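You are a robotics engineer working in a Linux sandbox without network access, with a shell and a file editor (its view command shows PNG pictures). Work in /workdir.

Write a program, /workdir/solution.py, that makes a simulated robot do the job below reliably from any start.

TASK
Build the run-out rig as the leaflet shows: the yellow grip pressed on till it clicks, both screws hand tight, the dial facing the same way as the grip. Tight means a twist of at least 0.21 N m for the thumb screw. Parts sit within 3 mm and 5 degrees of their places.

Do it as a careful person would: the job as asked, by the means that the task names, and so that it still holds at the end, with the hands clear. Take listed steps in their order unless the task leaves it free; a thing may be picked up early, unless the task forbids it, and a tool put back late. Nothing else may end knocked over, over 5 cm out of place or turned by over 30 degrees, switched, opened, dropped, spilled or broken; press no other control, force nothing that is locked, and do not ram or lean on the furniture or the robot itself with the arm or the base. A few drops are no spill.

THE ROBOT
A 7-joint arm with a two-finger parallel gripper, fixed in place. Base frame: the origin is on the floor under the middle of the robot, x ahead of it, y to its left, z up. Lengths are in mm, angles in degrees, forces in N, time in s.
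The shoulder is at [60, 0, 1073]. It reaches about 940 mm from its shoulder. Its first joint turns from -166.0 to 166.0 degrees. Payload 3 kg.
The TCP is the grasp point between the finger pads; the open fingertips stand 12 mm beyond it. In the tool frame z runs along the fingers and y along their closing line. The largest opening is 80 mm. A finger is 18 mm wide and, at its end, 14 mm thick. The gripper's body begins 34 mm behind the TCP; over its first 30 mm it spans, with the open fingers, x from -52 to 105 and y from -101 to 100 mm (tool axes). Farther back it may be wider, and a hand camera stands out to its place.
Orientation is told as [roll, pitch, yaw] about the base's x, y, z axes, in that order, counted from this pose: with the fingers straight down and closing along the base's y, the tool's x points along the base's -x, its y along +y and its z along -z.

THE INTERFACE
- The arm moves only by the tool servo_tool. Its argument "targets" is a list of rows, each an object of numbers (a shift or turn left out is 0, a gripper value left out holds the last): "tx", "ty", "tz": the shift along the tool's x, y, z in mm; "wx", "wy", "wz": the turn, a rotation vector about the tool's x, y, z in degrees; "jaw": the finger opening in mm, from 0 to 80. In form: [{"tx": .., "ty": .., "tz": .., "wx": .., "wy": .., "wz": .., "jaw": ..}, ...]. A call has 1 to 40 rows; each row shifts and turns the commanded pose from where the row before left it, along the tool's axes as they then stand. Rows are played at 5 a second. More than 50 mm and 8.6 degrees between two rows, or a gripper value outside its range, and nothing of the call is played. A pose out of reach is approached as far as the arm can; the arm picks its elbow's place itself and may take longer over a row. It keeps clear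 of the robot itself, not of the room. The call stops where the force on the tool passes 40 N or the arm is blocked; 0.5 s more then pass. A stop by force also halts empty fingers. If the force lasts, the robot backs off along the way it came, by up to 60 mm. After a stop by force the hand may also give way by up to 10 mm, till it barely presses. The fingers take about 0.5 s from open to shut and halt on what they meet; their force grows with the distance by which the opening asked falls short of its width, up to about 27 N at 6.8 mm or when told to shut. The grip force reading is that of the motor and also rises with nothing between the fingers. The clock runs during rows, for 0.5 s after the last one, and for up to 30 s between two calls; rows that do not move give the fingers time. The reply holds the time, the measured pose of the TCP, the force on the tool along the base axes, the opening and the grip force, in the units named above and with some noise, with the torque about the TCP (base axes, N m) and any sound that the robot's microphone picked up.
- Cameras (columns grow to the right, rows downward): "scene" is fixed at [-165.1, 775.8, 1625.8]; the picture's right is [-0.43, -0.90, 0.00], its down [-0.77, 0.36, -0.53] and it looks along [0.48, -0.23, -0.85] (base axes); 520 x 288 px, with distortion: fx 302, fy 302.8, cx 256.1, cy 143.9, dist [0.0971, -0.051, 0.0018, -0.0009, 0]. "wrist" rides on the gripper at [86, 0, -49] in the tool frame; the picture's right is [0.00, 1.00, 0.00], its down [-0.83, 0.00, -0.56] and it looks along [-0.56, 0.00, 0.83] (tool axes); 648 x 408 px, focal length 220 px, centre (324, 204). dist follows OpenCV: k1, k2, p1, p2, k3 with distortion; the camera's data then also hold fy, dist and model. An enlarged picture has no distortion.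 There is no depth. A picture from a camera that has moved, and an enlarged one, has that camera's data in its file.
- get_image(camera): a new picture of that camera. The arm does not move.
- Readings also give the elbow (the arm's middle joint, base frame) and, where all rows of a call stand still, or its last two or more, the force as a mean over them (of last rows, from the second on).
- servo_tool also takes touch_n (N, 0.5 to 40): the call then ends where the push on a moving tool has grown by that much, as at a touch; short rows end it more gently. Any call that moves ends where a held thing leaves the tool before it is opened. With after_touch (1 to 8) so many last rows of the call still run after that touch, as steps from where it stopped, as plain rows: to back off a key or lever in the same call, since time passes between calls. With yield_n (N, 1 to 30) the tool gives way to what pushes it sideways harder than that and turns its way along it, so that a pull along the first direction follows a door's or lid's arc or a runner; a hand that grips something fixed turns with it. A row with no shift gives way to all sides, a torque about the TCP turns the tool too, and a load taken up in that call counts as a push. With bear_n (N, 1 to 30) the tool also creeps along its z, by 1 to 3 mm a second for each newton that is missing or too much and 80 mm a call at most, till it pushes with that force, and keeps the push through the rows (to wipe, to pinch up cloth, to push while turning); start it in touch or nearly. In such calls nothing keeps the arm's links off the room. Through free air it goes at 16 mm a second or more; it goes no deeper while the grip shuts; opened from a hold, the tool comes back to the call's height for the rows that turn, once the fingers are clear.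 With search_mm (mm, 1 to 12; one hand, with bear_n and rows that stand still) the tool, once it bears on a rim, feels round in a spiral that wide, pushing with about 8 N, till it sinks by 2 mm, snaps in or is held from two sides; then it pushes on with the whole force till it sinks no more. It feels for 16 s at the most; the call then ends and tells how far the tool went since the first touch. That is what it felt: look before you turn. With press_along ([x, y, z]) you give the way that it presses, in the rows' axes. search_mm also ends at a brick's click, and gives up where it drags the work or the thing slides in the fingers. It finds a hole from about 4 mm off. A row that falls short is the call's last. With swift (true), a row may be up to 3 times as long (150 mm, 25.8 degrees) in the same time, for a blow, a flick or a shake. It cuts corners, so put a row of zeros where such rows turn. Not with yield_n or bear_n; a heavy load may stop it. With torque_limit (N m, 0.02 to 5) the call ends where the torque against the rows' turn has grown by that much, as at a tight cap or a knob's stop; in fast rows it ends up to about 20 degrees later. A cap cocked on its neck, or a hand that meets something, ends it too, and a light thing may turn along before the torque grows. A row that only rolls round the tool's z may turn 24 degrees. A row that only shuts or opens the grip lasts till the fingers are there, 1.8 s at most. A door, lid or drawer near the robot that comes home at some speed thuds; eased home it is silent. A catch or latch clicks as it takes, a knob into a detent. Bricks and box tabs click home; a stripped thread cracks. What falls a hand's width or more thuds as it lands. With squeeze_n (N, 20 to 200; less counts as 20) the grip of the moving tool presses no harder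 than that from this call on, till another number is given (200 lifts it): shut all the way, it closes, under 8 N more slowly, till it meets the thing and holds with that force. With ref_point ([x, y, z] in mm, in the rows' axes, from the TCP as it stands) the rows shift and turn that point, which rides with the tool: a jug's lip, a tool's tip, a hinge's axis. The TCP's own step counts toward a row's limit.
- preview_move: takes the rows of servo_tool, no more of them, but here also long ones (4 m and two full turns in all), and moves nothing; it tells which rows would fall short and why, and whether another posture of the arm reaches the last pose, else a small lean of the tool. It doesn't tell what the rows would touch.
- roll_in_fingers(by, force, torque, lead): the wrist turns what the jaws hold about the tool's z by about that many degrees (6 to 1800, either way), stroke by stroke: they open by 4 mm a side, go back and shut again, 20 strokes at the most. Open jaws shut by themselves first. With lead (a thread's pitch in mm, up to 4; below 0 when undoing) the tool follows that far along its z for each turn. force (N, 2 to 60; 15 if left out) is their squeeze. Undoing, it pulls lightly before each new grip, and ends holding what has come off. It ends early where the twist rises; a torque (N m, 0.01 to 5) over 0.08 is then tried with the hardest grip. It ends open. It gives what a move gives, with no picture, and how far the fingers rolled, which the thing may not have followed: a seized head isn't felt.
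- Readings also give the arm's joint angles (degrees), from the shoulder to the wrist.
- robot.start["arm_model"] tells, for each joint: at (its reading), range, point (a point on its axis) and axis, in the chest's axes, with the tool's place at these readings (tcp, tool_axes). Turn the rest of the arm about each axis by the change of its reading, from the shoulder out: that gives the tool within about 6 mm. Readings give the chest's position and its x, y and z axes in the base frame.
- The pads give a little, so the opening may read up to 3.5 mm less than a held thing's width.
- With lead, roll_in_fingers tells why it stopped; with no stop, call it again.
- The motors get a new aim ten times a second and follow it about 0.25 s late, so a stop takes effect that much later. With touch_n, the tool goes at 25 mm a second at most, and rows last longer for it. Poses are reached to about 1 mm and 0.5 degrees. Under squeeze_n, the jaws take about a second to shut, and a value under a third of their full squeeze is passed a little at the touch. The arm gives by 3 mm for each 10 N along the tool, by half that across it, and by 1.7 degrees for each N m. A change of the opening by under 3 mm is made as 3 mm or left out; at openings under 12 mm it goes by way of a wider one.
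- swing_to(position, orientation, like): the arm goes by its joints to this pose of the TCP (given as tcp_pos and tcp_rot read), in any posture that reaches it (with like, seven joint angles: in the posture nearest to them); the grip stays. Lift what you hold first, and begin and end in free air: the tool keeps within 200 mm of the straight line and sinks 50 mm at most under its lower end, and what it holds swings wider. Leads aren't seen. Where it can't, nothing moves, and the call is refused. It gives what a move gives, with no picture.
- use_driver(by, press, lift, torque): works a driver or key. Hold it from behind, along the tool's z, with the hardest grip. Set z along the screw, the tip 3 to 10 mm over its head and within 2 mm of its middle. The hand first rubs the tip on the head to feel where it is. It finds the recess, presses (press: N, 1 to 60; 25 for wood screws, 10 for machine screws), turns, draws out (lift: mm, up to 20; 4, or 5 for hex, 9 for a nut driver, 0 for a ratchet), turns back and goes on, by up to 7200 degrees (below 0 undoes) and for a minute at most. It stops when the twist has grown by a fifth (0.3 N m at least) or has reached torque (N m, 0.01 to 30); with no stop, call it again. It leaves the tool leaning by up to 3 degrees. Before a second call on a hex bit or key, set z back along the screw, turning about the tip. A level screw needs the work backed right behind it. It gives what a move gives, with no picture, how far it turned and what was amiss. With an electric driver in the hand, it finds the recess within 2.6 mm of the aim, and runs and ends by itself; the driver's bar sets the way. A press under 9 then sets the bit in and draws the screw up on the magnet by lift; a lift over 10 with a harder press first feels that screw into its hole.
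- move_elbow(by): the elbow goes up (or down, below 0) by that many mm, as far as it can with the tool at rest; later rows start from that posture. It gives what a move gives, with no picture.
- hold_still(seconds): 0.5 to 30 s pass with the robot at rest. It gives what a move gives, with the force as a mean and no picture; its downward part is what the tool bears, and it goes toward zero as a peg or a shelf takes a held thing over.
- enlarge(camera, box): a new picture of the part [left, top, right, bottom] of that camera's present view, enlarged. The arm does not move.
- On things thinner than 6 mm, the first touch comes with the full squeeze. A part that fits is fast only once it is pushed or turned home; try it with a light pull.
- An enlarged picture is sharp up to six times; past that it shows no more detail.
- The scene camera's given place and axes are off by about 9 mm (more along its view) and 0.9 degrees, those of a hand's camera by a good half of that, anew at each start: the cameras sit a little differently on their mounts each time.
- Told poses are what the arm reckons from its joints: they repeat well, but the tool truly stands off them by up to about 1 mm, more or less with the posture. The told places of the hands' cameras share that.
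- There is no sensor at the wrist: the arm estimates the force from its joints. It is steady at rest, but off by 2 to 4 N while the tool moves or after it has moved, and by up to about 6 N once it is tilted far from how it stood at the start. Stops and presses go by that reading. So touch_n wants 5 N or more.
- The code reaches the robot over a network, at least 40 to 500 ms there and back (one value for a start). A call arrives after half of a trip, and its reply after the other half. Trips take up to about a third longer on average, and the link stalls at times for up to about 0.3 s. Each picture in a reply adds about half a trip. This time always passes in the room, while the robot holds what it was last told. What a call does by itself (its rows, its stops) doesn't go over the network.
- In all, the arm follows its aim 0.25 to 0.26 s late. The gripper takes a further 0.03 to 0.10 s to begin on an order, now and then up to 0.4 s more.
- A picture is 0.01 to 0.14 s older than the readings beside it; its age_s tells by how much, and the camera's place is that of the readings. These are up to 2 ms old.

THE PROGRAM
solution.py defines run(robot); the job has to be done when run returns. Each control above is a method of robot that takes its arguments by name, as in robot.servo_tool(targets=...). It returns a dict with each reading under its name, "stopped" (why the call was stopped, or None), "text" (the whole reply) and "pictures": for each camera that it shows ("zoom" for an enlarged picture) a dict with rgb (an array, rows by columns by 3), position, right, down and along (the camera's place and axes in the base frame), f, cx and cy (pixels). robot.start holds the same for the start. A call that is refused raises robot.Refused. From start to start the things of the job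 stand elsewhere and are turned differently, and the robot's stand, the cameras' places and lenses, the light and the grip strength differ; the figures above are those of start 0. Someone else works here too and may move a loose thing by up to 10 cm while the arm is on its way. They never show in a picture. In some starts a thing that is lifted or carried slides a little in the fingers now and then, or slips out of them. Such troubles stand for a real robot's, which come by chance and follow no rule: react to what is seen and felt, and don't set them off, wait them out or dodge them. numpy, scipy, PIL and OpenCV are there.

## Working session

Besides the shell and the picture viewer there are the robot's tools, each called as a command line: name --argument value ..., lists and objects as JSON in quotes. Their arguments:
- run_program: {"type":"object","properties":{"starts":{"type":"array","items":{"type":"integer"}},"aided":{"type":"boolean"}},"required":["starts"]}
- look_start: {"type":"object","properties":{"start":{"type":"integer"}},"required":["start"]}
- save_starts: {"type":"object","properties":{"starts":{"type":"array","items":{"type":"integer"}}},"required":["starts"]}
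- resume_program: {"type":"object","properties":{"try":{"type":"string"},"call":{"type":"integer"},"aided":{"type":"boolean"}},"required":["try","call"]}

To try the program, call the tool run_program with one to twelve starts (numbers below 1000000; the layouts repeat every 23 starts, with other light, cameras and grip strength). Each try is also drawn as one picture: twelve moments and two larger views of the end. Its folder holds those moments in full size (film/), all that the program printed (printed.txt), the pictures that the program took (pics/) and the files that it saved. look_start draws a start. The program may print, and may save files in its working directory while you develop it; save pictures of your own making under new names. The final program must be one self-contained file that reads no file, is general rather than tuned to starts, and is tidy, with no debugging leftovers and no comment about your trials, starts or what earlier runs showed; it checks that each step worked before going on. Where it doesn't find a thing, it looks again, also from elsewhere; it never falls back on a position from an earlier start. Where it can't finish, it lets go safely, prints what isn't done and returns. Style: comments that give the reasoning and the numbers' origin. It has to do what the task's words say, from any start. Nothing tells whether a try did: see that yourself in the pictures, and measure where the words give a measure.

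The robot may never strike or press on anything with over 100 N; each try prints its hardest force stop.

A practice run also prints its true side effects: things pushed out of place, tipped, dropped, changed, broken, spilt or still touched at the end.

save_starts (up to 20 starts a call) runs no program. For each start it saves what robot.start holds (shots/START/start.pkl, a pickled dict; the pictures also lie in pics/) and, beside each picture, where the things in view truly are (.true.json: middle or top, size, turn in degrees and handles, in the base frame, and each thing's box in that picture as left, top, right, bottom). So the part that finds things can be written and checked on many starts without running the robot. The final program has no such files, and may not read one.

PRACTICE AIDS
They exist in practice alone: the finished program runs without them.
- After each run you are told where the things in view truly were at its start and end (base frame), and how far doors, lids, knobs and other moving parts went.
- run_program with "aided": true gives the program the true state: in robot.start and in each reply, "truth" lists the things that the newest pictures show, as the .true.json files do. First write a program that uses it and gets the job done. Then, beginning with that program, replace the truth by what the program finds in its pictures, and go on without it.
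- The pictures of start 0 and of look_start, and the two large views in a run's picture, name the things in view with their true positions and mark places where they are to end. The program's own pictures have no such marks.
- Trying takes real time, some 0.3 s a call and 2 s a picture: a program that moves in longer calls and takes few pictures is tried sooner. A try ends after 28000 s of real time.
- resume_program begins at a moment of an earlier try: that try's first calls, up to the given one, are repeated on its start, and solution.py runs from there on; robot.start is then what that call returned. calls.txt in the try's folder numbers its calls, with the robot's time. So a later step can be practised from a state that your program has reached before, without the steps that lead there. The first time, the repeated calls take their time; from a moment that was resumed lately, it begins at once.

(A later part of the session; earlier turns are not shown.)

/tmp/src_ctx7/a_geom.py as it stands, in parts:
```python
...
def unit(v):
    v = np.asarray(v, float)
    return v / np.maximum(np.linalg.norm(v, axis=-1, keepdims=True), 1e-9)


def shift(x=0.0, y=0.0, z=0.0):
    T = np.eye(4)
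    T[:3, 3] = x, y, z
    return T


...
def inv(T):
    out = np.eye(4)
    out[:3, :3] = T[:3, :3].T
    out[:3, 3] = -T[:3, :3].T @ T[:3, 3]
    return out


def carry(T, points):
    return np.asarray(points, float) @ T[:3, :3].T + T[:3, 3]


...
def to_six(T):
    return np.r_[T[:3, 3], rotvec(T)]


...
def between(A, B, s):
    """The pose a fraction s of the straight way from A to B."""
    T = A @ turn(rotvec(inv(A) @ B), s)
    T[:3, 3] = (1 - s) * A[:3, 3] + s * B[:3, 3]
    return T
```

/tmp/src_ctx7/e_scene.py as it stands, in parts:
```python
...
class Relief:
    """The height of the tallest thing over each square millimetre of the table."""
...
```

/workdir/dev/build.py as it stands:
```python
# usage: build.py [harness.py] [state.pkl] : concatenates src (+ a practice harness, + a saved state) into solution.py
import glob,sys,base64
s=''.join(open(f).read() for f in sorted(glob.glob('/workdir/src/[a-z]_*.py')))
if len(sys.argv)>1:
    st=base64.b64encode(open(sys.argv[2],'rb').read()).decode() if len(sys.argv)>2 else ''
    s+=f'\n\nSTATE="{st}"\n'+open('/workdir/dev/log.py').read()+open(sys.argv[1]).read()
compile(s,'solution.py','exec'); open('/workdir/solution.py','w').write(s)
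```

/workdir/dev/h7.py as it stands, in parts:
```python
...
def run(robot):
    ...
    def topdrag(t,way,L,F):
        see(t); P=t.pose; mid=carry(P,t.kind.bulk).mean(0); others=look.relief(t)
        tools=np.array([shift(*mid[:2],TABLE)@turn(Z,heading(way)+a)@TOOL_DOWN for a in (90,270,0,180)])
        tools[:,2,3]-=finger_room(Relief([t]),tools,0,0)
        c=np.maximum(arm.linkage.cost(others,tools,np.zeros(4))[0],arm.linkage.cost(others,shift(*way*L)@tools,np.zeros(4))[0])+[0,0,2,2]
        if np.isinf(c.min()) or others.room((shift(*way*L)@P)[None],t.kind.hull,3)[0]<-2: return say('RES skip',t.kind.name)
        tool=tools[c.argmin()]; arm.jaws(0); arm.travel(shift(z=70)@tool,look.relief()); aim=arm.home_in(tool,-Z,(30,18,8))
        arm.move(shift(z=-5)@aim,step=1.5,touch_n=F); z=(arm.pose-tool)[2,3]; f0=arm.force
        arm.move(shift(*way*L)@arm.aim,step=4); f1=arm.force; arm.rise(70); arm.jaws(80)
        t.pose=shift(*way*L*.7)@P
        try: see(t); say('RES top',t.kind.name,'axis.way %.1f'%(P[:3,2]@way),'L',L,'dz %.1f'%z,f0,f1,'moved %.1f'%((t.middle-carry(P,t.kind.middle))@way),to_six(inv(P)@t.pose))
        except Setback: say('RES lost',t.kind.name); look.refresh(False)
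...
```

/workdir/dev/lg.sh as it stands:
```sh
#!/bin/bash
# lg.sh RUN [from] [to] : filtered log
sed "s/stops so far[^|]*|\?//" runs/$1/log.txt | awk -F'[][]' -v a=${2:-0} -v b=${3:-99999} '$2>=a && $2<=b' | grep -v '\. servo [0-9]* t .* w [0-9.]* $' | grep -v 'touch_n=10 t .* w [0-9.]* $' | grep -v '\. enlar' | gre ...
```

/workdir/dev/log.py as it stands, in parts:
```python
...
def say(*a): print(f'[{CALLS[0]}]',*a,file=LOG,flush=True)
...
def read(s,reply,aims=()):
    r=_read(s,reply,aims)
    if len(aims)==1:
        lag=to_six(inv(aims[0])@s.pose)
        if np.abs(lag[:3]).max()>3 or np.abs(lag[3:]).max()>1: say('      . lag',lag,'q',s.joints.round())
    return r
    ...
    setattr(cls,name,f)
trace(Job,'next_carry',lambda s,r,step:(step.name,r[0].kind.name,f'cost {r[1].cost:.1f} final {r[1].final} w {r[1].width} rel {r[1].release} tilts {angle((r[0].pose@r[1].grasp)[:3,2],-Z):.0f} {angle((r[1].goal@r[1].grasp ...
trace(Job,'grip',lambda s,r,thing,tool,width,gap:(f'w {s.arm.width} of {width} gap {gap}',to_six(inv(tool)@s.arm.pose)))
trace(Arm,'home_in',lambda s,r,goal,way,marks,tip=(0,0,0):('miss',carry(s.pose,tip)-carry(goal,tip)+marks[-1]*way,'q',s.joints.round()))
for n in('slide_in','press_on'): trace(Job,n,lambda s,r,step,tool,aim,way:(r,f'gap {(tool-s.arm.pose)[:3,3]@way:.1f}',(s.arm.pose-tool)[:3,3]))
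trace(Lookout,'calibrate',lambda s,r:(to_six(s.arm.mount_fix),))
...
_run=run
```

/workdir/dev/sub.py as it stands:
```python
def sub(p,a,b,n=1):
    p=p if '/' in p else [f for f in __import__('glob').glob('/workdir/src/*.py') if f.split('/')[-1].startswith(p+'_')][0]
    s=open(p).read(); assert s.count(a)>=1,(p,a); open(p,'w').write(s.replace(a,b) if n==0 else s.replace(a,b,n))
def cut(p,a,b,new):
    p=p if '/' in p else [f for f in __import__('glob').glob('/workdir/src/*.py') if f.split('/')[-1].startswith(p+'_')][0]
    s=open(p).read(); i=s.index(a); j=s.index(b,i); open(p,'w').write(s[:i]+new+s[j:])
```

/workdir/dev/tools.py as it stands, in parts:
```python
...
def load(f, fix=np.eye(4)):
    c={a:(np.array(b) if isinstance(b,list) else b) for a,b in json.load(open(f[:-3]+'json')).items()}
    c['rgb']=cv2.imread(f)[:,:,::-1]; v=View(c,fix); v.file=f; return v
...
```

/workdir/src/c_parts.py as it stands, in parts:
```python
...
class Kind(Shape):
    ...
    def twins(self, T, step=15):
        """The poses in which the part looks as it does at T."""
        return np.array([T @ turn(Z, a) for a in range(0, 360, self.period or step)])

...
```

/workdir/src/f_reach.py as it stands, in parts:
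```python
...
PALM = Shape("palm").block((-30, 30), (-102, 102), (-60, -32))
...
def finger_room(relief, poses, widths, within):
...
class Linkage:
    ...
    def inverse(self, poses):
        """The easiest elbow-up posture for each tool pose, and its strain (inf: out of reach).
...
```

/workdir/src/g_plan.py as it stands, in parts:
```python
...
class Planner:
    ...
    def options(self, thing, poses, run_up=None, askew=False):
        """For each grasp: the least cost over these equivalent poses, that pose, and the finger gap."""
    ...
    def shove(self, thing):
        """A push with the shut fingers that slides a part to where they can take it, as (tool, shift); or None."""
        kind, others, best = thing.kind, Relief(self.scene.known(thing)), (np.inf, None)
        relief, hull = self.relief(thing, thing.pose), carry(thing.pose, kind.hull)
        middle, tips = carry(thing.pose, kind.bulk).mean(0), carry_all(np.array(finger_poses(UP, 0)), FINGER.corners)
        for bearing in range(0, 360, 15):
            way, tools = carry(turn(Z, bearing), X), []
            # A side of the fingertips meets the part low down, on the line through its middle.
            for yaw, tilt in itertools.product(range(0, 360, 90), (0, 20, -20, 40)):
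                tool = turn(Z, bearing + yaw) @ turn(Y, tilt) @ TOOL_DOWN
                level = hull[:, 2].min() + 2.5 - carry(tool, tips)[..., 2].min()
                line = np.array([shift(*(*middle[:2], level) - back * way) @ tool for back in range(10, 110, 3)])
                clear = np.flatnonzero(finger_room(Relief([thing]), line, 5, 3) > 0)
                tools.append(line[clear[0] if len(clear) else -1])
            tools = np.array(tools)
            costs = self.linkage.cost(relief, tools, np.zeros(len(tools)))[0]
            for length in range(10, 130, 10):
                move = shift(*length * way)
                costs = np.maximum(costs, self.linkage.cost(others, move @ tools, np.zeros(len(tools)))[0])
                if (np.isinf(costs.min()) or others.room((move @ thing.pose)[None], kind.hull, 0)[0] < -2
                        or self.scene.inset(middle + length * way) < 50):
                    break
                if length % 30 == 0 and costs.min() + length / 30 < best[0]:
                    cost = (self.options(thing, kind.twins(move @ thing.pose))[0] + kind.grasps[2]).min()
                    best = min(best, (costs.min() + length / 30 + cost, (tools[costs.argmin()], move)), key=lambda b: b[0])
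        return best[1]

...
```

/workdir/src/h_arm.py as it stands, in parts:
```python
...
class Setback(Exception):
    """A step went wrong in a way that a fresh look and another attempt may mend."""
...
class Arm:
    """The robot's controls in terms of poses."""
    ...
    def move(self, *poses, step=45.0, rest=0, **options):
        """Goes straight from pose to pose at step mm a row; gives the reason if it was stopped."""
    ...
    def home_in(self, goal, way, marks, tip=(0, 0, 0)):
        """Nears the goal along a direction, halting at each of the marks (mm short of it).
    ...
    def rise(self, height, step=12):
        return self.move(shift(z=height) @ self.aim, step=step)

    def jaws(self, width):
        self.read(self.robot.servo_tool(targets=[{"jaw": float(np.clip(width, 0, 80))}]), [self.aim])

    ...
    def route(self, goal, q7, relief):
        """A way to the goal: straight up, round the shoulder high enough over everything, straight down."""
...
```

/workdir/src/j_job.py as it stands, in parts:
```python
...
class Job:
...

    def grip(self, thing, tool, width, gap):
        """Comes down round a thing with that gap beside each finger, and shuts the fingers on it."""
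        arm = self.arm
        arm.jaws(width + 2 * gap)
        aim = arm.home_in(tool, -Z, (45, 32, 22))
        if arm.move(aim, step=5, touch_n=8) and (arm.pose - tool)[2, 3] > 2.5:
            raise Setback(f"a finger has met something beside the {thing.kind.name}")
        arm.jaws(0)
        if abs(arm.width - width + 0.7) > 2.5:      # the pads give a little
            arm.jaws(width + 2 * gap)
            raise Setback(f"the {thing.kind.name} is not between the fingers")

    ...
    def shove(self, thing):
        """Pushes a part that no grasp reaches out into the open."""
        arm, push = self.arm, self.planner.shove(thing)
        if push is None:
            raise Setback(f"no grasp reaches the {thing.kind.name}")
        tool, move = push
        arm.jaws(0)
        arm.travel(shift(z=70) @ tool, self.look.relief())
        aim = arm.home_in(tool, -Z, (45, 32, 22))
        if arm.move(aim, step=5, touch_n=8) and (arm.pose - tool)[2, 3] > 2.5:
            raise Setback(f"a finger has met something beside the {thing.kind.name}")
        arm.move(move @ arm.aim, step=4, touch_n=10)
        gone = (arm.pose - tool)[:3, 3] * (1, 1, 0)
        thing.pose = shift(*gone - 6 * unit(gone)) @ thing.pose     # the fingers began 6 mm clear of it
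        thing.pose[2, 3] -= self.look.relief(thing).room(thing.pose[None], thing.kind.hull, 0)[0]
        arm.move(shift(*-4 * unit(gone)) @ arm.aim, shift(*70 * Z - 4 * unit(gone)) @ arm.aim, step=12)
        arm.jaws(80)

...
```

```bash
cd /workdir; grep -n -B7 -A6 "passed its limit" runs/028_start5/log.txt | cut -c1-220; grep -n -B12 "RES top bridge" runs/028_start5/log.txt | cut -c1-200;  grep -n -B12 "RES push bridge" runs/028_start5/log.txt | cut -c1-200
```

```text
110-[95]       . servo 1 t 255.1 p [443.1, -87.6, 891.6] F [1.3, 0.4, -0.9] w 0.0 
111-[96]       . servo 16 t 259.0 p [412.1, -1.0, 825.6] F [1.4, 0.1, 0.3] w 0.0 
112-[97]       . servo 4 touch_n=10 t 260.6 p [411.5, -1.1, 799.9] F [1.3, 0.9, 1.5] w 0.0 
113-[98]       . servo 2 touch_n=10 t 261.7 p [412.8, -0.9, 787.6] F [0.8, 0.0, 1.1] w 0.0 
114-[99]       . servo 2 touch_n=10 t 262.7 p [413.0, -0.0, 777.4] F [0.6, 0.7, 0.5] w 0.0 
115-[99]   home_in miss [0.2 0.3 0. ] q [ 50.  23. -43. 149.  22.  36. -28.] cpu 0.0
116-[100]       . servo 5 touch_n=8 t 264.4 p [412.5, -1.0, 755.3] F [1.7, 1.0, 1.3] w 0.0 
117:[101]       . servo 8 touch_n=10 t 266.1 p [427.3, 3.8, 755.0] F [0.7, 0.9, 0.2] w 0.0 stopped in row 6: the force on the tool passed its limit at 40 N (the readings are from after the stop); the commanded pose is no
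118-[102]       . servo 7 t 268.2 p [423.6, 2.4, 825.0] F [1.0, 1.2, 0.3] w 0.0 
119-[103]       . servo 1 t 269.4 p [423.7, 2.2, 824.9] F [0.9, 1.3, 0.5] w 80.0 
120-[104]       . servo 7 t 271.4 p [415.1, -11.6, 916.7] F [1.5, 2.8, -0.1] w 80.0 
121-[105]   confirm thumb screw merit 0.99 pf 0.48 n 256 [ 0.2  2.7 -0. ] [-1.  -0.2  0.1]
122-[105] RES push thumb screw pred [8.8 2.5 0.1] real [9.  5.2 0. ] turn [ 0.  -0.   1.6]
123-[106]       . servo 12 t 275.7 p [585.4, 184.4, 890.3] F [0.9, 0.3, 0.0] w 80.0 
43-[35]   home_in miss [ 0.1 -0.6 -0. ] q [  3.  21. -17. 150.  32.  12.  42.] cpu 0.0
44-[36]       . servo 9 touch_n=8 t 112.0 p [446.0, -146.6, 764.5] F [0.4, 1.4, 1.5] w 0.0 stopped in row 7: TOUCH
45-[37]       . servo 8 t 114.1 p [476.1, -145.0, 764.6] F [0.6, 0.8, -0.1] w 0.0 
46-[38]       . servo 6 t 115.9 p [476.4, -145.2, 834.0] F [1.8, 1.1, -0.8] w 0.0 
47-[39]       . servo 1 t 117.1 p [476.7, -144.9, 834.7] F [0.5, 1.5, 0.2] w 80.0 
48-[40]       . servo 6 t 119.1 p [443.8, -53.4, 886.9] F [1.2, 0.5, -0.9] w 80.0 
49-[42]       . servo 15 t 123.7 p [492.1, -135.1, 910.9] F [1.0, 0.4, 0.2] w 80.0 
50-[43]       . servo 5 t 125.6 p [491.6, -135.1, 1040.6] F [0.3, -0.5, -1.5] w 80.0 
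51-[44]       . swing 0 t 133.7 p [489.2, -135.0, 1041.8] F [0.5, -0.9, 0.9] w 80.0 
52-[45]       . servo 5 touch_n=15 t 139.5 p [489.9, -135.3, 911.5] F [0.6, -0.6, 0.1] w 80.0 
53-[41]   confirm bridge merit 1.31 pf 0.77 n 349 [-17.8  -0.5   0.4] [-0.  0.  1.]
54-[46]   confirm bridge merit 1.35 pf 0.93 n 332 [-18.   -0.    0.9] [-0.  0.  1.]
55:[46] RES top bridge axis.way -0.0 L 30 dz 2.0 [0.4 1.4 1.5] [ 0.6  0.8 -0.1] moved 3.1 [ 0.4 -3.2  0.9 -0.  -0.  -0.2]
61-[52]       . servo 1 t 161.9 p [541.3, -169.8, 887.5] F [1.5, 1.1, 1.8] w 0.0 
62-[53]       . servo 26 t 167.8 p [417.2, -145.5, 825.8] F [1.6, 0.4, 0.1] w 0.0 
63-[54]       . servo 4 touch_n=10 t 169.4 p [416.9, -145.1, 800.4] F [2.7, 1.2, 1.6] w 0.0 
64-[55]       . servo 2 touch_n=10 t 170.5 p [417.9, -145.2, 787.0] F [0.1, 1.6, 0.6] w 0.0 
65-[56]       . servo 2 touch_n=10 t 171.5 p [417.6, -145.0, 776.7] F [1.8, 1.5, 2.6] w 0.0 
66-[56]   home_in miss [ 0.2  0.3 -0.6] q [ 31.  28. -45. 144.  24.  38. -35.] cpu 0.0
67-[57]       . servo 5 touch_n=8 t 173.1 p [417.9, -145.0, 755.5] F [0.5, 1.2, 0.9] w 0.0 
68-[58]       . servo 8 touch_n=10 t 175.5 p [445.1, -144.9, 756.7] F [1.9, 0.3, 0.6] w 0.0 stopped in row 8: TOUCH
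69-[59]       . servo 7 t 177.5 p [440.6, -144.9, 825.7] F [1.1, 1.4, -0.8] w 0.0 
70-[60]       . servo 1 t 178.7 p [440.6, -145.1, 825.6] F [1.2, 1.1, -0.9] w 80.0 
71-[61]       . servo 12 t 181.9 p [401.7, -212.5, 886.6] F [2.5, 0.6, -0.3] w 80.0 
72-[62]   confirm bridge merit 1.38 pf 0.87 n 349 [-3.2 -0.3 -0. ] [-0. -0.  1.]
73:[62] RES push bridge pred [21.7  0.3  0.1] real [18.5 -0.   0.1] turn [ 0.   0.  -9.8]
```

```bash
cd /workdir; cat > /tmp/e.py <<'E'
exec(open('dev/sub.py').read())
sub('g','''        relief, hull = self.relief(thing, thing.pose), carry(thing.pose, kind.hull)
''','''        if np.isfinite(self.options(thing, kind.twins(thing.pose), askew=thing.askew)[0].min()):
            return None     # what is lacking is not a grasp
        relief, hull = self.relief(thing, thing.pose), carry(thing.pose, kind.hull)
''')
sub('g','hull[:, 2].min() + 2.5 -','hull[:, 2].min() + 3.3 -')
cut('j','''    def grip(self''','''        arm.jaws(0)
        if abs''','''    def come_down(self, tool, thing):
        """Lowers the fingers beside a thing, keeping their tips off the table, where they would jam."""
        arm = self.arm
        tool = shift(z=max(0, 2.3 - finger_room(Relief([]), tool[None], arm.width, 0)[0])) @ tool
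        aim = arm.home_in(tool, -Z, (45, 32, 22))
        if arm.move(aim, step=5, touch_n=8) and (arm.pose - tool)[2, 3] > 2.5:
            raise Setback(f"a finger has met something beside the {thing.kind.name}")

    def grip(self, thing, tool, width, gap):
        """Comes down round a thing with that gap beside each finger, and shuts the fingers on it."""
        arm = self.arm
        arm.jaws(width + 2 * gap)
        self.come_down(tool, thing)
''')
sub('j','''        aim = arm.home_in(tool, -Z, (45, 32, 22))
        if arm.move(aim, step=5, touch_n=8) and (arm.pose - tool)[2, 3] > 2.5:
            raise Setback(f"a finger has met something beside the {thing.kind.name}")
        arm.move(move @ arm.aim, step=4, touch_n=10)
''','''        self.come_down(tool, thing)
        arm.move(shift(z=2) @ move @ arm.aim, step=3, touch_n=10)       # sinking fingers would wedge it on the table
''')
sub('j','gone - 6 * unit(gone)) @ thing.pose     # the fingers began 6 mm','gone - 8 * unit(gone)) @ thing.pose     # the fingers began 8 mm')
E
python3 /tmp/e.py; cat > dev/h8.py <<'E'
# forced drops at random rows of the carry, like the scripted ones
SKIP+=['tightening']
DICE=None; DROPPED=Counter(); ARMED=[None]
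_nc=Job.next_carry
def nc(s,step):
    ARMED[0]=step if DROPPED[step.name]<1 and DICE.random()<.8 else None
    if DROPPED[step.name]<1 and ARMED[0] is None: DROPPED[step.name]+=1
    return _nc(s,step)
Job.next_carry=nc
_travel=Arm.travel
def travel(s,goal,relief,slack=8):
    if ARMED[0] and s.load and s.load.kind is ARMED[0].kind:
        DROPPED[ARMED[0].name]+=1; ARMED[0]=None
        (q,),_=s.linkage.inverse(goal[None]); path=[s.aim,*s.route(goal,q[6],relief)]
        P=[path[0]]
        for p in path[1:]:
            f,d=P[-1],to_six(inv(P[-1])@p); n=int(max(np.linalg.norm(d[:3])/45,np.linalg.norm(d[3:])/8))+1; P+=[between(f,p,(k+1)/n) for k in range(n)]
        k=int(DICE.integers(1,min(len(P),38))); P=P[:k+3]
        rows=[dict(zip(("tx","ty","tz","wx","wy","wz"),to_six(inv(a)@b).tolist())) for a,b in zip(P,P[1:])]; rows[k-1]['jaw']=min(80,s.load.width+12)
        say('FORCED DROP',s.load.kind.name,k,len(path),P[k][:3,3]); l=s.load; s.load=None
        s.read(s.robot.servo_tool(targets=rows),[P[-1]]); s.rise(30); s.jaws(0); l.thing.last=carry(P[min(k+1,len(P)-1)]@l.pose,l.kind.middle)
        raise Setback(f'the {l.kind.name} was dropped')
    return _travel(s,goal,relief,slack)
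Arm.travel=travel
def run(robot):
    global DICE
    DICE=np.random.default_rng(int(abs(robot.start['pictures']['scene']['position'][0])*10)); _run(robot)
E
sed -i "s/^for n in('slide_in','press_on')/trace(Job,'shove',lambda s,r,t:(t.kind.name,t.middle))\nfor n in('slide_in','press_on')/; s/(step.name,r\[0\].kind.name,f'cost/(step.name,'NO PLAN') if r[1] is None else (step.name,r[0].kind.name,f'cost/" dev/log.py
python3 dev/build.py dev/h8.py; for n in 0 2 8 12 14; do OMP_NUM_THREADS=1 timeout 200 python3 dev/plan.py $n 2>&1 | tail -14 | cut -c1-160; done | tail -40
```

```text
0 26 bloc 18>18(1.2)|grip 45>45(6.0) 18>18(0.6)|SETTLE 10|scre 17>8(9.1) 46>36(1.7)|scre 8>8(5.4) 37>45(1.5)|bush 9>9(0.5)|dial 36>54(5.1)|turn 140 [True, True,
2 37 bloc 0>0(3.3) 27>27(0.7)|bar 72>18(3.0)|grip 36>54(5.5) 1>0(0.1)|brid 9>9(0.7)|scre 8>8(7.1) 37>45(1.6)|scre 0>1(6.0) 37>45(1.4)|bush 9>9(0.8)|dial 36>54(5
8 32 stop 1>0(0.0)|bar 73>18(3.4)|grip black block1>1(0.2)[ 31.85 -31.9    0.35   0.01  -0.27 -25.  ] 45>44(5.1) 1>0(0.0)|pill 9>9(0.1)|pill 9>9(0.1)|scre 17>17
12 26 bloc 1>0(0.0)|bloc test bar63>27(2.7) 27>27(2.6)|grip 45>45(5.2) 1>0(0.2)|scre 8>8(4.5) 1>1(4.3) 37>45(1.3)|scre 37>45(1.4)|dial 36>54(4.0)|turn 100 [True
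14 35 bloc 9>9(0.1)|bar black block1>1(0.2)[ 10.16 -43.8    0.41   0.09   0.13  12.  ] 72>18(4.4)|grip 27>64(6.3) 1>0(0.5)|SETTLE 10|scre 18>63(4.1)|scre 17>17(
```

run_program --starts '[117,121,125,132]' --aided true

```text
start 117: the program ran to its end; ended at 3178 s after 1535 calls; force stops 0; side effects: none; picture: runs/029_start117/film.png
truly, at the start (base frame, mm): rig base middle [406.0, 513.0, 754.0], turned 131.0 degrees; vee block middle [102.0, 579.0, 756.0], turned 35.0 degrees; vee block middle [51.0, 545.0, 756.0], turned 4.0 degrees; end stop middle [144.0, 516.0, 759.0], turned 171.0 degrees; test bar middle [173.0, 684.0, 818.0], turned -35.0 degrees; bridge pillar middle [4.0, 519.0, 769.0], turned -152.0 degrees; bridge pillar middle [254.0, 452.0, 769.0], turned -102.0 degrees; gauge bridge middle [189.0, 370.0, 746.0], turned -56.0 degrees; brass bush middle [196.0, 803.0, 751.0], turned 73.0 degrees; dial gauge middle [424.0, 194.0, 750.0], turned 98.0 degrees; turning grip middle [336.0, 391.0, 749.0], turned -52.0 degrees; thumb screw middle [373.0, 664.0, 749.0], turned -96.0 degrees; thumb screw middle [466.0, 330.0, 749.0], turned -132.0 degrees; pillar block middle [234.0, 641.0, 755.0], turned -35.0 degrees
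truly, at the end (base frame, mm): rig base middle [406.0, 513.0, 754.0], turned 131.0 degrees; vee block middle [383.0, 493.0, 776.0], turned -48.0 degrees; vee block middle [437.0, 540.0, 776.0], turned 130.0 degrees; end stop middle [360.0, 473.0, 779.0], turned 131.0 degrees; test bar middle [423.0, 527.0, 787.0], turned 131.0 degrees; bridge pillar middle [584.0, 114.0, 749.0], turned -79.0 degrees; bridge pillar middle [374.0, 558.0, 783.0], turned -130.0 degrees; gauge bridge middle [189.0, 370.0, 746.0], turned -56.0 degrees; brass bush middle [196.0, 803.0, 751.0], turned 73.0 degrees; dial gauge middle [424.0, 194.0, 750.0], turned 98.0 degrees; turning grip middle [476.0, 572.0, 786.0], turned 130.0 degrees; thumb screw middle [418.0, 678.0, 749.0], turned 177.0 degrees; thumb screw middle [455.0, 323.0, 749.0], turned -144.0 degrees; dial block middle [566.0, 335.0, 761.0], turned -45.0 degrees
Setback in fitting the end stop: the end stop was dropped.
Setback in fitting the test bar: the test bar was dropped.
Setback in fitting the test bar: no grasp reaches the test bar.
Setback in fitting the test bar: no grasp reaches the test bar.
Setback in fitting the grip: the grip was dropped.
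Setback in fitting the second pillar: the pillar was dropped.
Setback in fitting the second pillar: no way was found to carry the second pillar.
Setback in fitting the second pillar: no way was found to carry the second pillar.
Setback in fitting the second pillar: no way was found to carry the second pillar.
Setback in fitting the second pillar: no way was found to carry the second pillar.
Setback in fitting the second pillar: no way was found to carry the second pillar.
OUT OF TIME

start 121: the program ran to its end; ended at 1880 s after 661 calls; force stops 0; side effects: none; picture: runs/029_start121/film.png
truly, at the start (base frame, mm): rig base middle [395.0, 460.0, 754.0], turned -135.0 degrees; vee block middle [218.0, 534.0, 756.0], turned 147.0 degrees; vee block middle [42.0, 541.0, 756.0], turned -16.0 degrees; end stop middle [246.0, 399.0, 759.0], turned -61.0 degrees; test bar middle [275.0, 740.0, 818.0], turned -55.0 degrees; bridge pillar middle [511.0, 518.0, 769.0], turned -117.0 degrees; bridge pillar middle [564.0, 477.0, 769.0], turned 124.0 degrees; gauge bridge middle [534.0, 103.0, 746.0], turned 95.0 degrees; brass bush middle [159.0, 596.0, 751.0], turned -133.0 degrees; dial gauge middle [674.0, 231.0, 750.0], turned -48.0 degrees; turning grip middle [414.0, 278.0, 749.0], turned 120.0 degrees; thumb screw middle [528.0, 336.0, 749.0], turned 180.0 degrees; thumb screw middle [354.0, 189.0, 749.0], turned 138.0 degrees; dial block middle [531.0, 280.0, 761.0], turned -39.0 degrees
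truly, at the end (base frame, mm): rig base middle [395.0, 460.0, 754.0], turned -135.0 degrees; vee block middle [417.0, 437.0, 776.0], turned -135.0 degrees; vee block middle [366.0, 489.0, 776.0], turned 45.0 degrees; end stop middle [439.0, 416.0, 779.0], turned 45.0 degrees; test bar middle [391.0, 576.0, 746.0], turned 105.0 degrees; bridge pillar middle [511.0, 518.0, 769.0], turned -117.0 degrees; bridge pillar middle [564.0, 477.0, 769.0], turned 124.0 degrees; gauge bridge middle [534.0, 103.0, 746.0], turned 95.0 degrees; brass bush middle [159.0, 596.0, 751.0], turned -133.0 degrees; dial gauge middle [674.0, 231.0, 750.0], turned -48.0 degrees; turning grip middle [414.0, 278.0, 749.0], turned 120.0 degrees; thumb screw middle [528.0, 336.0, 749.0], turned 180.0 degrees; thumb screw middle [354.0, 189.0, 749.0], turned 138.0 degrees; leaflet middle [566.0, 680.0, 873.0], turned -43.0 degrees; pillar block middle [318.0, 680.0, 755.0], turned -55.0 degrees; dial block middle [531.0, 280.0, 761.0], turned -39.0 degrees
Setback in fitting the rear vee block: the vee block was dropped.
Setback in fitting the rear vee block: the vee block has slipped out of the fingers.
Setback in fitting the front vee block: the vee block has slipped out of the fingers.
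Setback in fitting the front vee block: the vee block was dropped.
Setback in fitting the test bar: the test bar was dropped.
Setback in fitting the test bar: no grasp reaches the test bar.
Setback in fitting the test bar: no grasp reaches the test bar.
Setback in fitting the test bar: no grasp reaches the test bar.
Setback in fitting the test bar: no grasp reaches the test bar.
Setback in fitting the test bar: no grasp reaches the test bar.
Setback in fitting the test bar: no grasp reaches the test bar.
Setback in fitting the test bar: no grasp reaches the test bar.
Not done: fitting the test bar, fitting the grip, checking the end stop, laying the bar at its stop, fitting the first pillar, fitting the second pillar, fitting the bridge, fitting the first screw, fitting the second screw, fitting the bush, fitting the dial, turning the dial to the front, making sure that the bar is still at its stop.

start 125: the program ran to its end; ended at 1609 s after 625 calls; force stops 0; side effects: none; picture: runs/029_start125/film.png
truly, at the start (base frame, mm): rig base middle [527.0, 533.0, 754.0], turned -142.0 degrees; vee block middle [348.0, 552.0, 756.0], turned -12.0 degrees; vee block middle [185.0, 730.0, 756.0], turned 141.0 degrees; end stop middle [140.0, 700.0, 759.0], turned 83.0 degrees; test bar middle [316.0, 721.0, 818.0], turned -46.0 degrees; bridge pillar middle [435.0, 740.0, 769.0], turned -146.0 degrees; bridge pillar middle [257.0, 825.0, 769.0], turned -110.0 degrees; gauge bridge middle [360.0, 385.0, 746.0], turned 132.0 degrees; brass bush middle [443.0, 397.0, 751.0], turned 112.0 degrees; dial gauge middle [725.0, 399.0, 750.0], turned -117.0 degrees; turning grip middle [317.0, 625.0, 749.0], turned -48.0 degrees; thumb screw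 middle [552.0, 299.0, 749.0], turned -113.0 degrees; thumb screw middle [639.0, 152.0, 749.0], turned -159.0 degrees; dial block middle [708.0, 334.0, 761.0], turned -45.0 degrees
truly, at the end (base frame, mm): rig base middle [527.0, 533.0, 754.0], turned -142.0 degrees; vee block middle [546.0, 508.0, 776.0], turned 38.0 degrees; vee block middle [502.0, 565.0, 776.0], turned -142.0 degrees; end stop middle [565.0, 485.0, 779.0], turned -142.0 degrees; test bar middle [325.0, 714.0, 818.0], turned -43.0 degrees; bridge pillar middle [435.0, 740.0, 769.0], turned -146.0 degrees; bridge pillar middle [257.0, 825.0, 769.0], turned -110.0 degrees; gauge bridge middle [360.0, 385.0, 746.0], turned 132.0 degrees; brass bush middle [443.0, 397.0, 751.0], turned 112.0 degrees; dial gauge middle [725.0, 399.0, 750.0], turned -117.0 degrees; turning grip middle [328.0, 637.0, 749.0], turned -40.0 degrees; thumb screw middle [552.0, 299.0, 749.0], turned -113.0 degrees; pillar block middle [377.0, 659.0, 755.0], turned -47.0 degrees; dial block middle [708.0, 334.0, 761.0], turned -45.0 degrees
Setback in fitting the rear vee block: the vee block was dropped.
Setback in fitting the front vee block: the vee block was dropped.
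Setback in fitting the end stop: the end stop was dropped.
Setback in fitting the test bar: the test bar was dropped.
Setback in fitting the test bar: the test bar is not between the fingers.
Setback in fitting the test bar: the test bar is no longer where it was.
Setback in fitting the test bar: the test bar is no longer where it was.
Setback in fitting the test bar: the test bar is no longer where it was.
Setback in fitting the test bar: the test bar is no longer where it was.
Setback in fitting the test bar: the test bar is no longer where it was.
Setback in fitting the test bar: the test bar is no longer where it was.
Not done: fitting the test bar, fitting the grip, checking the end stop, laying the bar at its stop, fitting the first pillar, fitting the second pillar, fitting the bridge, fitting the first screw, fitting the second screw, fitting the bush, fitting the dial, turning the dial to the front, making sure that the bar is still at its stop.

start 132: the program ran to its end; ended at 1934 s after 979 calls; force stops 0; side effects: none; picture: runs/029_start132/film.png
truly, at the start (base frame, mm): rig base middle [586.0, 21.0, 754.0], turned -62.0 degrees; vee block middle [529.0, 414.0, 756.0], turned -40.0 degrees; vee block middle [624.0, 375.0, 756.0], turned -155.0 degrees; end stop middle [594.0, 200.0, 759.0], turned 154.0 degrees; test bar middle [697.0, 412.0, 818.0], turned -88.0 degrees; bridge pillar middle [662.0, 151.0, 769.0], turned -80.0 degrees; bridge pillar middle [424.0, 262.0, 769.0], turned 61.0 degrees; gauge bridge middle [502.0, -168.0, 746.0], turned -42.0 degrees; brass bush middle [759.0, -101.0, 751.0], turned 173.0 degrees; dial gauge middle [541.0, -303.0, 750.0], turned -148.0 degrees; turning grip middle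 [606.0, 308.0, 749.0], turned -149.0 degrees; thumb screw middle [804.0, -1.0, 749.0], turned -12.0 degrees; thumb screw middle [448.0, 25.0, 749.0], turned 22.0 degrees; dial block middle [687.0, -215.0, 761.0], turned -90.0 degrees
truly, at the end (base frame, mm): rig base middle [586.0, 21.0, 754.0], turned -61.0 degrees; vee block middle [613.0, 36.0, 776.0], turned -61.0 degrees; vee block middle [550.0, 2.0, 776.0], turned -61.0 degrees; end stop middle [640.0, 51.0, 779.0], turned 119.0 degrees; test bar middle [568.0, 11.0, 786.0], turned 119.0 degrees; bridge pillar middle [608.0, -30.0, 783.0], turned 133.0 degrees; bridge pillar middle [556.0, 67.0, 783.0], turned 12.0 degrees; gauge bridge middle [582.0, 19.0, 812.0], turned 118.0 degrees; brass bush middle [582.0, 19.0, 818.0], turned -99.0 degrees; dial gauge middle [583.0, 20.0, 846.0], turned -61.0 degrees; turning grip middle [507.0, -22.0, 786.0], turned 119.0 degrees; thumb screw middle [608.0, -29.0, 798.0], turned -24.0 degrees; thumb screw middle [556.0, 67.0, 798.0], turned 43.0 degrees; dial block middle [687.0, -215.0, 761.0], turned -90.0 degrees
Setback in finding the parts: the base plate is not found.
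Setback in finding the parts: the base plate is not found.
Setback in finding the parts: the base plate is not found.
Setback in fitting the rear vee block: the vee block was dropped.
Setback in fitting the front vee block: the vee block was dropped.
Setback in fitting the end stop: the end stop was dropped.
Setback in fitting the test bar: the test bar was dropped.
Setback in fitting the grip: the grip was dropped.
Setback in fitting the grip: the grip is no longer where it was.
Setback in fitting the first pillar: the pillar was dropped.
Setback in fitting the second pillar: the pillar was dropped.
Setback in fitting the bridge: the bridge was dropped.
Setback in fitting the second screw: the thumb screw was dropped.
Setback in fitting the bush: the bush was dropped.
The rig is built.
```

```bash
cd /workdir; dev/lg.sh 029_start117 | awk '/===== fitting the second pillar/{f=1} f' | grep -v swing | head -50; echo; dev/lg.sh 029_start117 | awk '/===== fitting the test bar/{f=1} /===== fitting the grip/{f=0} f' | grep -v swing | head -50
```

```text
[531] ===== fitting the second pillar
[531] next_carry second pillar pillar cost 0.0 final True w 18 rel 36.0 tilts 0 0 goal [446.5 475.2 754. ]
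[534] confirm pillar merit 1.26 pf 0.68 n 215 [-0.1 3.2 0.2] [0. 0. 1.]
[538] home_in miss [-0.2 -0.5 -0.4] q [ 88. 24. 7. 132. -8. 24. -57.]
[539] . servo 5 touch_n=8 t 1251.8 p [4.2, 520.3, 779.6] F [1.1, 0.1, 1.4] w 35.6 
[540] grip w 17.1 of 18 gap 9.0 [-0.2 0.1 0.3 0.2 0.3 -0. ]
[541] FORCED DROP pillar 13 21 [281.2 535.8 834.9]
[544] SETBACK the pillar was dropped
[548] measure base pf 0.81 n 310 col 0.78 [ 0.3 -0.8 -0.4 0. 0. 0.1]
[549] measure pillar pf 0.76 n 187 col 0.87 [ 0.1 0.2 -0. 0.8 -0.7 -0. ]
[567] place pillar ([174.0, 528.0, 749.0], [-0.5, 0.8, 0.0], '1.06 0.38')
[567] place thumb screw ([454.0, 324.0, 749.0], [-0.6, 0.8, 0.1], '1.00 0.38')
[574] hunt pillar last [305.4 530.5 847.2] (array([174.6, 524.8, 749. ]), array([-1., -0., 0.]), np.False_, '1.37 0.75') cpu 2 [([175.0, 526.0, 749.0], 90), ([374.0, 558.0, 783.0], 0), ([234.0, 641.0,
[574] ===== fitting the second pillar
[574] next_carry second pillar pillar cost 4.8 final True w 18 rel 36.0 tilts 27 63 goal [446.5 475.2 754. ]
[577] confirm pillar merit 1.39 pf 0.83 n 213 [-0.5 0.1 -0.3] [-0.5 0.9 0. ]
[577] next_carry second pillar pillar cost 6.1 final False w 18 rel 36.0 tilts 0 0 goal [556.1 104. 749. ]
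[580] confirm pillar merit 1.31 pf 0.71 n 165 [ 2.5 2.1 -0. ] [-0.5 0.8 0. ]
[584] home_in miss [ 0.3 0.5 -0. ] q [ 79. 31. -0. 126. -1. 23. -43.]
[585] . servo 5 touch_n=8 t 1375.5 p [171.0, 535.7, 753.0] F [0.1, -0.9, 1.3] w 35.8 
[586] grip w 16.5 of 18 gap 9.0 [ 0.2 0.2 -0.7 0.2 0.3 -0.2]
[589] measure held pillar pf 0.80 n 113 col 0.89 [ 0.9 -1. -0.7 0.2 -0. -1.3]
[590] . servo 7 touch_n=8 t 1386.7 p [595.7, 114.4, 760.9] F [1.0, -2.1, 1.0] w 16.5 
[591] . servo 7 touch_n=6 t 1389.0 p [595.9, 114.8, 753.0] F [0.2, -2.3, 1.9] w 16.5 stopped in row 7: TOUCH
[594] next_carry second pillar pillar cost 6.2 final False w 18 rel 36.0 tilts 1 0 goal [556.1 104. 749. ]
[597] confirm pillar merit 1.33 pf 0.73 n 163 [ 0.3 -0.2 0.1] [1. 0.2 0. ]
[601] home_in miss [-0.2 0.7 0.1] q [ 38. 34. -23. 125. 28. 26. -19.]
[602] . servo 5 touch_n=8 t 1407.0 p [594.8, 111.6, 753.2] F [1.0, -0.4, 1.0] w 35.6 
[603] grip w 16.7 of 18 gap 9.0 [ 0.8 -0.1 -0.6 0.1 -0.1 0.1]
[606] measure held pillar pf 0.80 n 112 col 0.89 [ 0.4 -0.8 -0.4 0.2 -0.2 -1. ]
[607] . servo 7 touch_n=8 t 1414.6 p [595.4, 111.8, 761.0] F [-0.2, -1.2, 0.6] w 16.7 
[608] . servo 7 touch_n=6 t 1417.0 p [595.3, 112.2, 753.3] F [-0.7, -2.0, 1.8] w 16.7 stopped in row 7: TOUCH
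[611] next_carry second pillar pillar cost 6.1 final False w 18 rel 36.0 tilts 0 0 goal [556.1 104. 749. ]
[614] confirm pillar merit 1.29 pf 0.70 n 163 [0.8 2. 0.1] [1. 0.2 0. ]
[618] home_in miss [ 0.4 -0.5 -0.5] q [ 37. 34. -23. 125. 28. 26. -18.]
[619] . servo 5 touch_n=8 t 1434.4 p [596.1, 114.1, 753.6] F [-0.3, -2.0, 1.6] w 35.8 
[620] grip w 16.4 of 18 gap 9.0 [-0.1 0.4 -0.4 -0. 0. -0.1]
[623] measure held pillar pf 0.77 n 114 col 0.89 [ 0.6 -0.8 -0.3 0.2 -0.2 -0.9]
[624] . servo 7 touch_n=8 t 1442.0 p [596.4, 112.7, 760.9] F [0.3, -0.4, 0.0] w 16.4 
[625] . servo 7 touch_n=6 t 1444.2 p [596.4, 113.0, 752.8] F [-0.3, -1.0, 2.7] w 16.4 
[628] next_carry second pillar pillar cost 3.0 final True w 18 rel 36.0 tilts 27 63 goal [446.5 475.2 754. ]
[631] confirm pillar merit 1.39 pf 0.82 n 215 [-1.4 10.7 -0.3] [1. 0.2 0. ]
[633] confirm pillar merit 1.15 pf 0.58 n 186 [-1.5 10.4 -0.6] [ 1. 0.2 -0. ]
[633] next_carry second pillar pillar cost 6.1 final False w 18 rel 36.0 tilts 0 0 goal [556.1 104. 749. ]
[636] confirm pillar merit 1.34 pf 0.75 n 165 [ 0.5 -2.4 0.1] [1. 0.2 0. ]
[640] home_in miss [ 0.3 -0.2 0.6] q [ 36. 33. -21. 125. 26. 26. -16.]
[641] . servo 5 touch_n=8 t 1480.4 p [594.3, 119.4, 752.7] F [1.6, -1.1, -0.2] w 36.0 
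[642] grip w 16.4 of 18 gap 9.0 [ 0.1 -0.5 -0.7 0.3 0.2 0.2]
[645] measure held pillar pf 0.80 n 112 col 0.89 [ 0.2 -0.8 -0.6 0.2 -0.1 -1. ]
[646] . servo 7 touch_n=8 t 1488.1 p [596.4, 112.5, 761.1] F [1.0, -1.8, 0.1] w 16.4 

[164] ===== fitting the test bar
[164] next_carry test bar test bar cost 3.0 final True w 12 rel 30.0 tilts 72 18 goal [368.9 479.7 786.5]
[167] confirm test bar merit 1.09 pf 0.61 n 105 [ 0.5 3.4 -0. ] [0. 0. 1.]
[171] home_in miss [ 0.4 -0.1 -0.7] q [107. 60. -15. 77. -58. 78. -47.]
[172] . servo 5 touch_n=8 t 399.5 p [166.3, 686.5, 810.9] F [0.4, -0.5, -1.1] w 30.4 
[173] grip w 11.3 of 12 gap 9.0 [ 0.3 0.1 -0.2 0.2 0.1 -0.1]
[175] measure white block pf 0.74 n 284 col 0.76 [ 0.6 0.3 -0.7 -0.5 -0.2 -0.3]
[176] FORCED DROP test bar 9 20 [291.5 625.3 861.6]
[177] . servo 11 t 408.9 p [318.7, 607.8, 857.5] F [-0.3, -0.4, -0.9] w 23.3 heard: thud
[179] SETBACK the test bar was dropped
[183] measure base pf 0.80 n 393 col 0.82 [ 0.6 -0.5 0.2 0. -0. -0.1]
[184] measure end stop pf 0.84 n 134 col 0.82 [ 0.1 0. 0.1 0.6 -0. 1.3]
[202] place test bar ([316.0, 566.0, 745.0], [0.9, 0.5, 0.0], '1.08 0.50')
[202] place thumb screw ([415.0, 681.0, 750.0], [0.1, 1.0, 0.1], '1.11 0.45')
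[209] hunt test bar last [315. 618.9 860.3] (array([319.7, 565.7, 743.4]), array([-0.9, 0.4, 0. ]), np.False_, '1.21 0.65') cpu 20 [([320.0, 565.0, 746.0], 90)]
[209] ===== fitting the test bar
[209] next_carry test bar NO PLAN
[211] confirm test bar merit 1.18 pf 0.59 n 239 [-0.3 -0.6 2.6] [ 0.9 0.5 -0. ]
[211] next_carry test bar test bar cost 10.9 final False w 12 rel 30.0 tilts 4 0 goal [657.7 113.8 751. ]
[214] confirm test bar merit 1.24 pf 0.75 n 144 [12.9 9.6 0.4] [ 0.9 0.5 -0. ]
[216] confirm test bar merit 0.56 pf 0.63 n 63 [-1.9 0.4 -0.8] [0.8 0.5 0. ]
[218] confirm test bar merit 1.23 pf 0.77 n 178 [-1.5 -0.7 -0.6] [0.9 0.5 0. ]
[218] next_carry test bar NO PLAN
[218] SETBACK no grasp reaches the test bar
[221] measure base pf 0.79 n 424 col 0.81 [ 0.5 -0.4 -0. 0. -0. -0. ]
[222] measure end stop pf 0.80 n 135 col 0.87 [-0.1 0.2 0.2 -0.4 -0.8 -0.9]
[264] ===== fitting the test bar
[264] next_carry test bar NO PLAN
[266] confirm test bar merit 1.24 pf 0.70 n 249 [ 0.8 -0.6 -0. ] [0.9 0.5 0. ]
[266] next_carry test bar NO PLAN
[266] SETBACK no grasp reaches the test bar
[269] measure base pf 0.75 n 398 col 0.82 [ 0.3 0.8 0.3 -0. -0. 0. ]
[270] measure end stop pf 0.83 n 135 col 0.88 [ 0.1 -0.2 0.2 -0.5 0.1 -0.4]
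[312] place test bar ([317.0, 566.0, 745.0], [0.9, 0.5, 0.0], '1.09 0.51')
[316] . servo 1 touch_n=15 t 743.4 p [222.8, 458.0, 1057.7] F [-1.1, 0.3, 0.9] w 79.6 
[322] hunt test bar last [315. 618.9 860.3] (array([319.8, 564.7, 745.3]), array([-1., -0., -0.]), np.False_, '1.20 0.59') cpu 30 [([320.0, 565.0, 746.0], 90)]
[322] ===== fitting the test bar
[322] next_carry test bar test bar cost 9.9 final False w 12 rel 30.0 tilts 3 0 goal [657.7 113.8 751. ]
[325] confirm test bar merit 1.18 pf 0.63 n 217 [0.9 0.5 0.7] [ 0.9 0.5 -0. ]
[329] home_in miss [0.4 0.5 0.8] q [ 77. 33. -7. 121. 4. 28. 37.]
[330] . servo 5 touch_n=8 t 801.6 p [259.5, 529.5, 754.4] F [-0.2, -0.5, -0.6] w 30.2 
[331] grip w 11.1 of 12 gap 9.0 [ 0.7 -0.2 -0.9 -0.1 -0.1 -0.2]
[334] measure held test bar pf 0.59 n 78 col 0.81 [ 0.1 -0. -0.1 0. 0.8 -0.3]
[336] measure held test bar pf 0.71 n 137 col 0.83 [ 0.5 -0.2 0.2 0.1 -0.4 -0.1]
[337] . servo 6 touch_n=8 t 817.1 p [660.8, 114.3, 769.4] F [0.3, -0.9, -1.4] w 11.1 
[338] . servo 7 touch_n=6 t 819.3 p [660.8, 114.3, 760.3] F [0.4, -0.6, -1.3] w 11.1 
[341] next_carry test bar test bar cost 0.4 final True w 12 rel 30.0 tilts 0 0 goal [368.9 479.7 786.5]
[344] confirm test bar merit 0.95 pf 0.42 n 246 [6.4 7.5 0.2] [-1. -0.2 0. ]
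[346] confirm test bar merit 1.35 pf 0.79 n 248 [5.7 6. 0.1] [-1. -0.2 0. ]
[351] home_in miss [0.6 0.2 0.2] q [ -2. 32. 12. 125. -16. 25. -168.]
```

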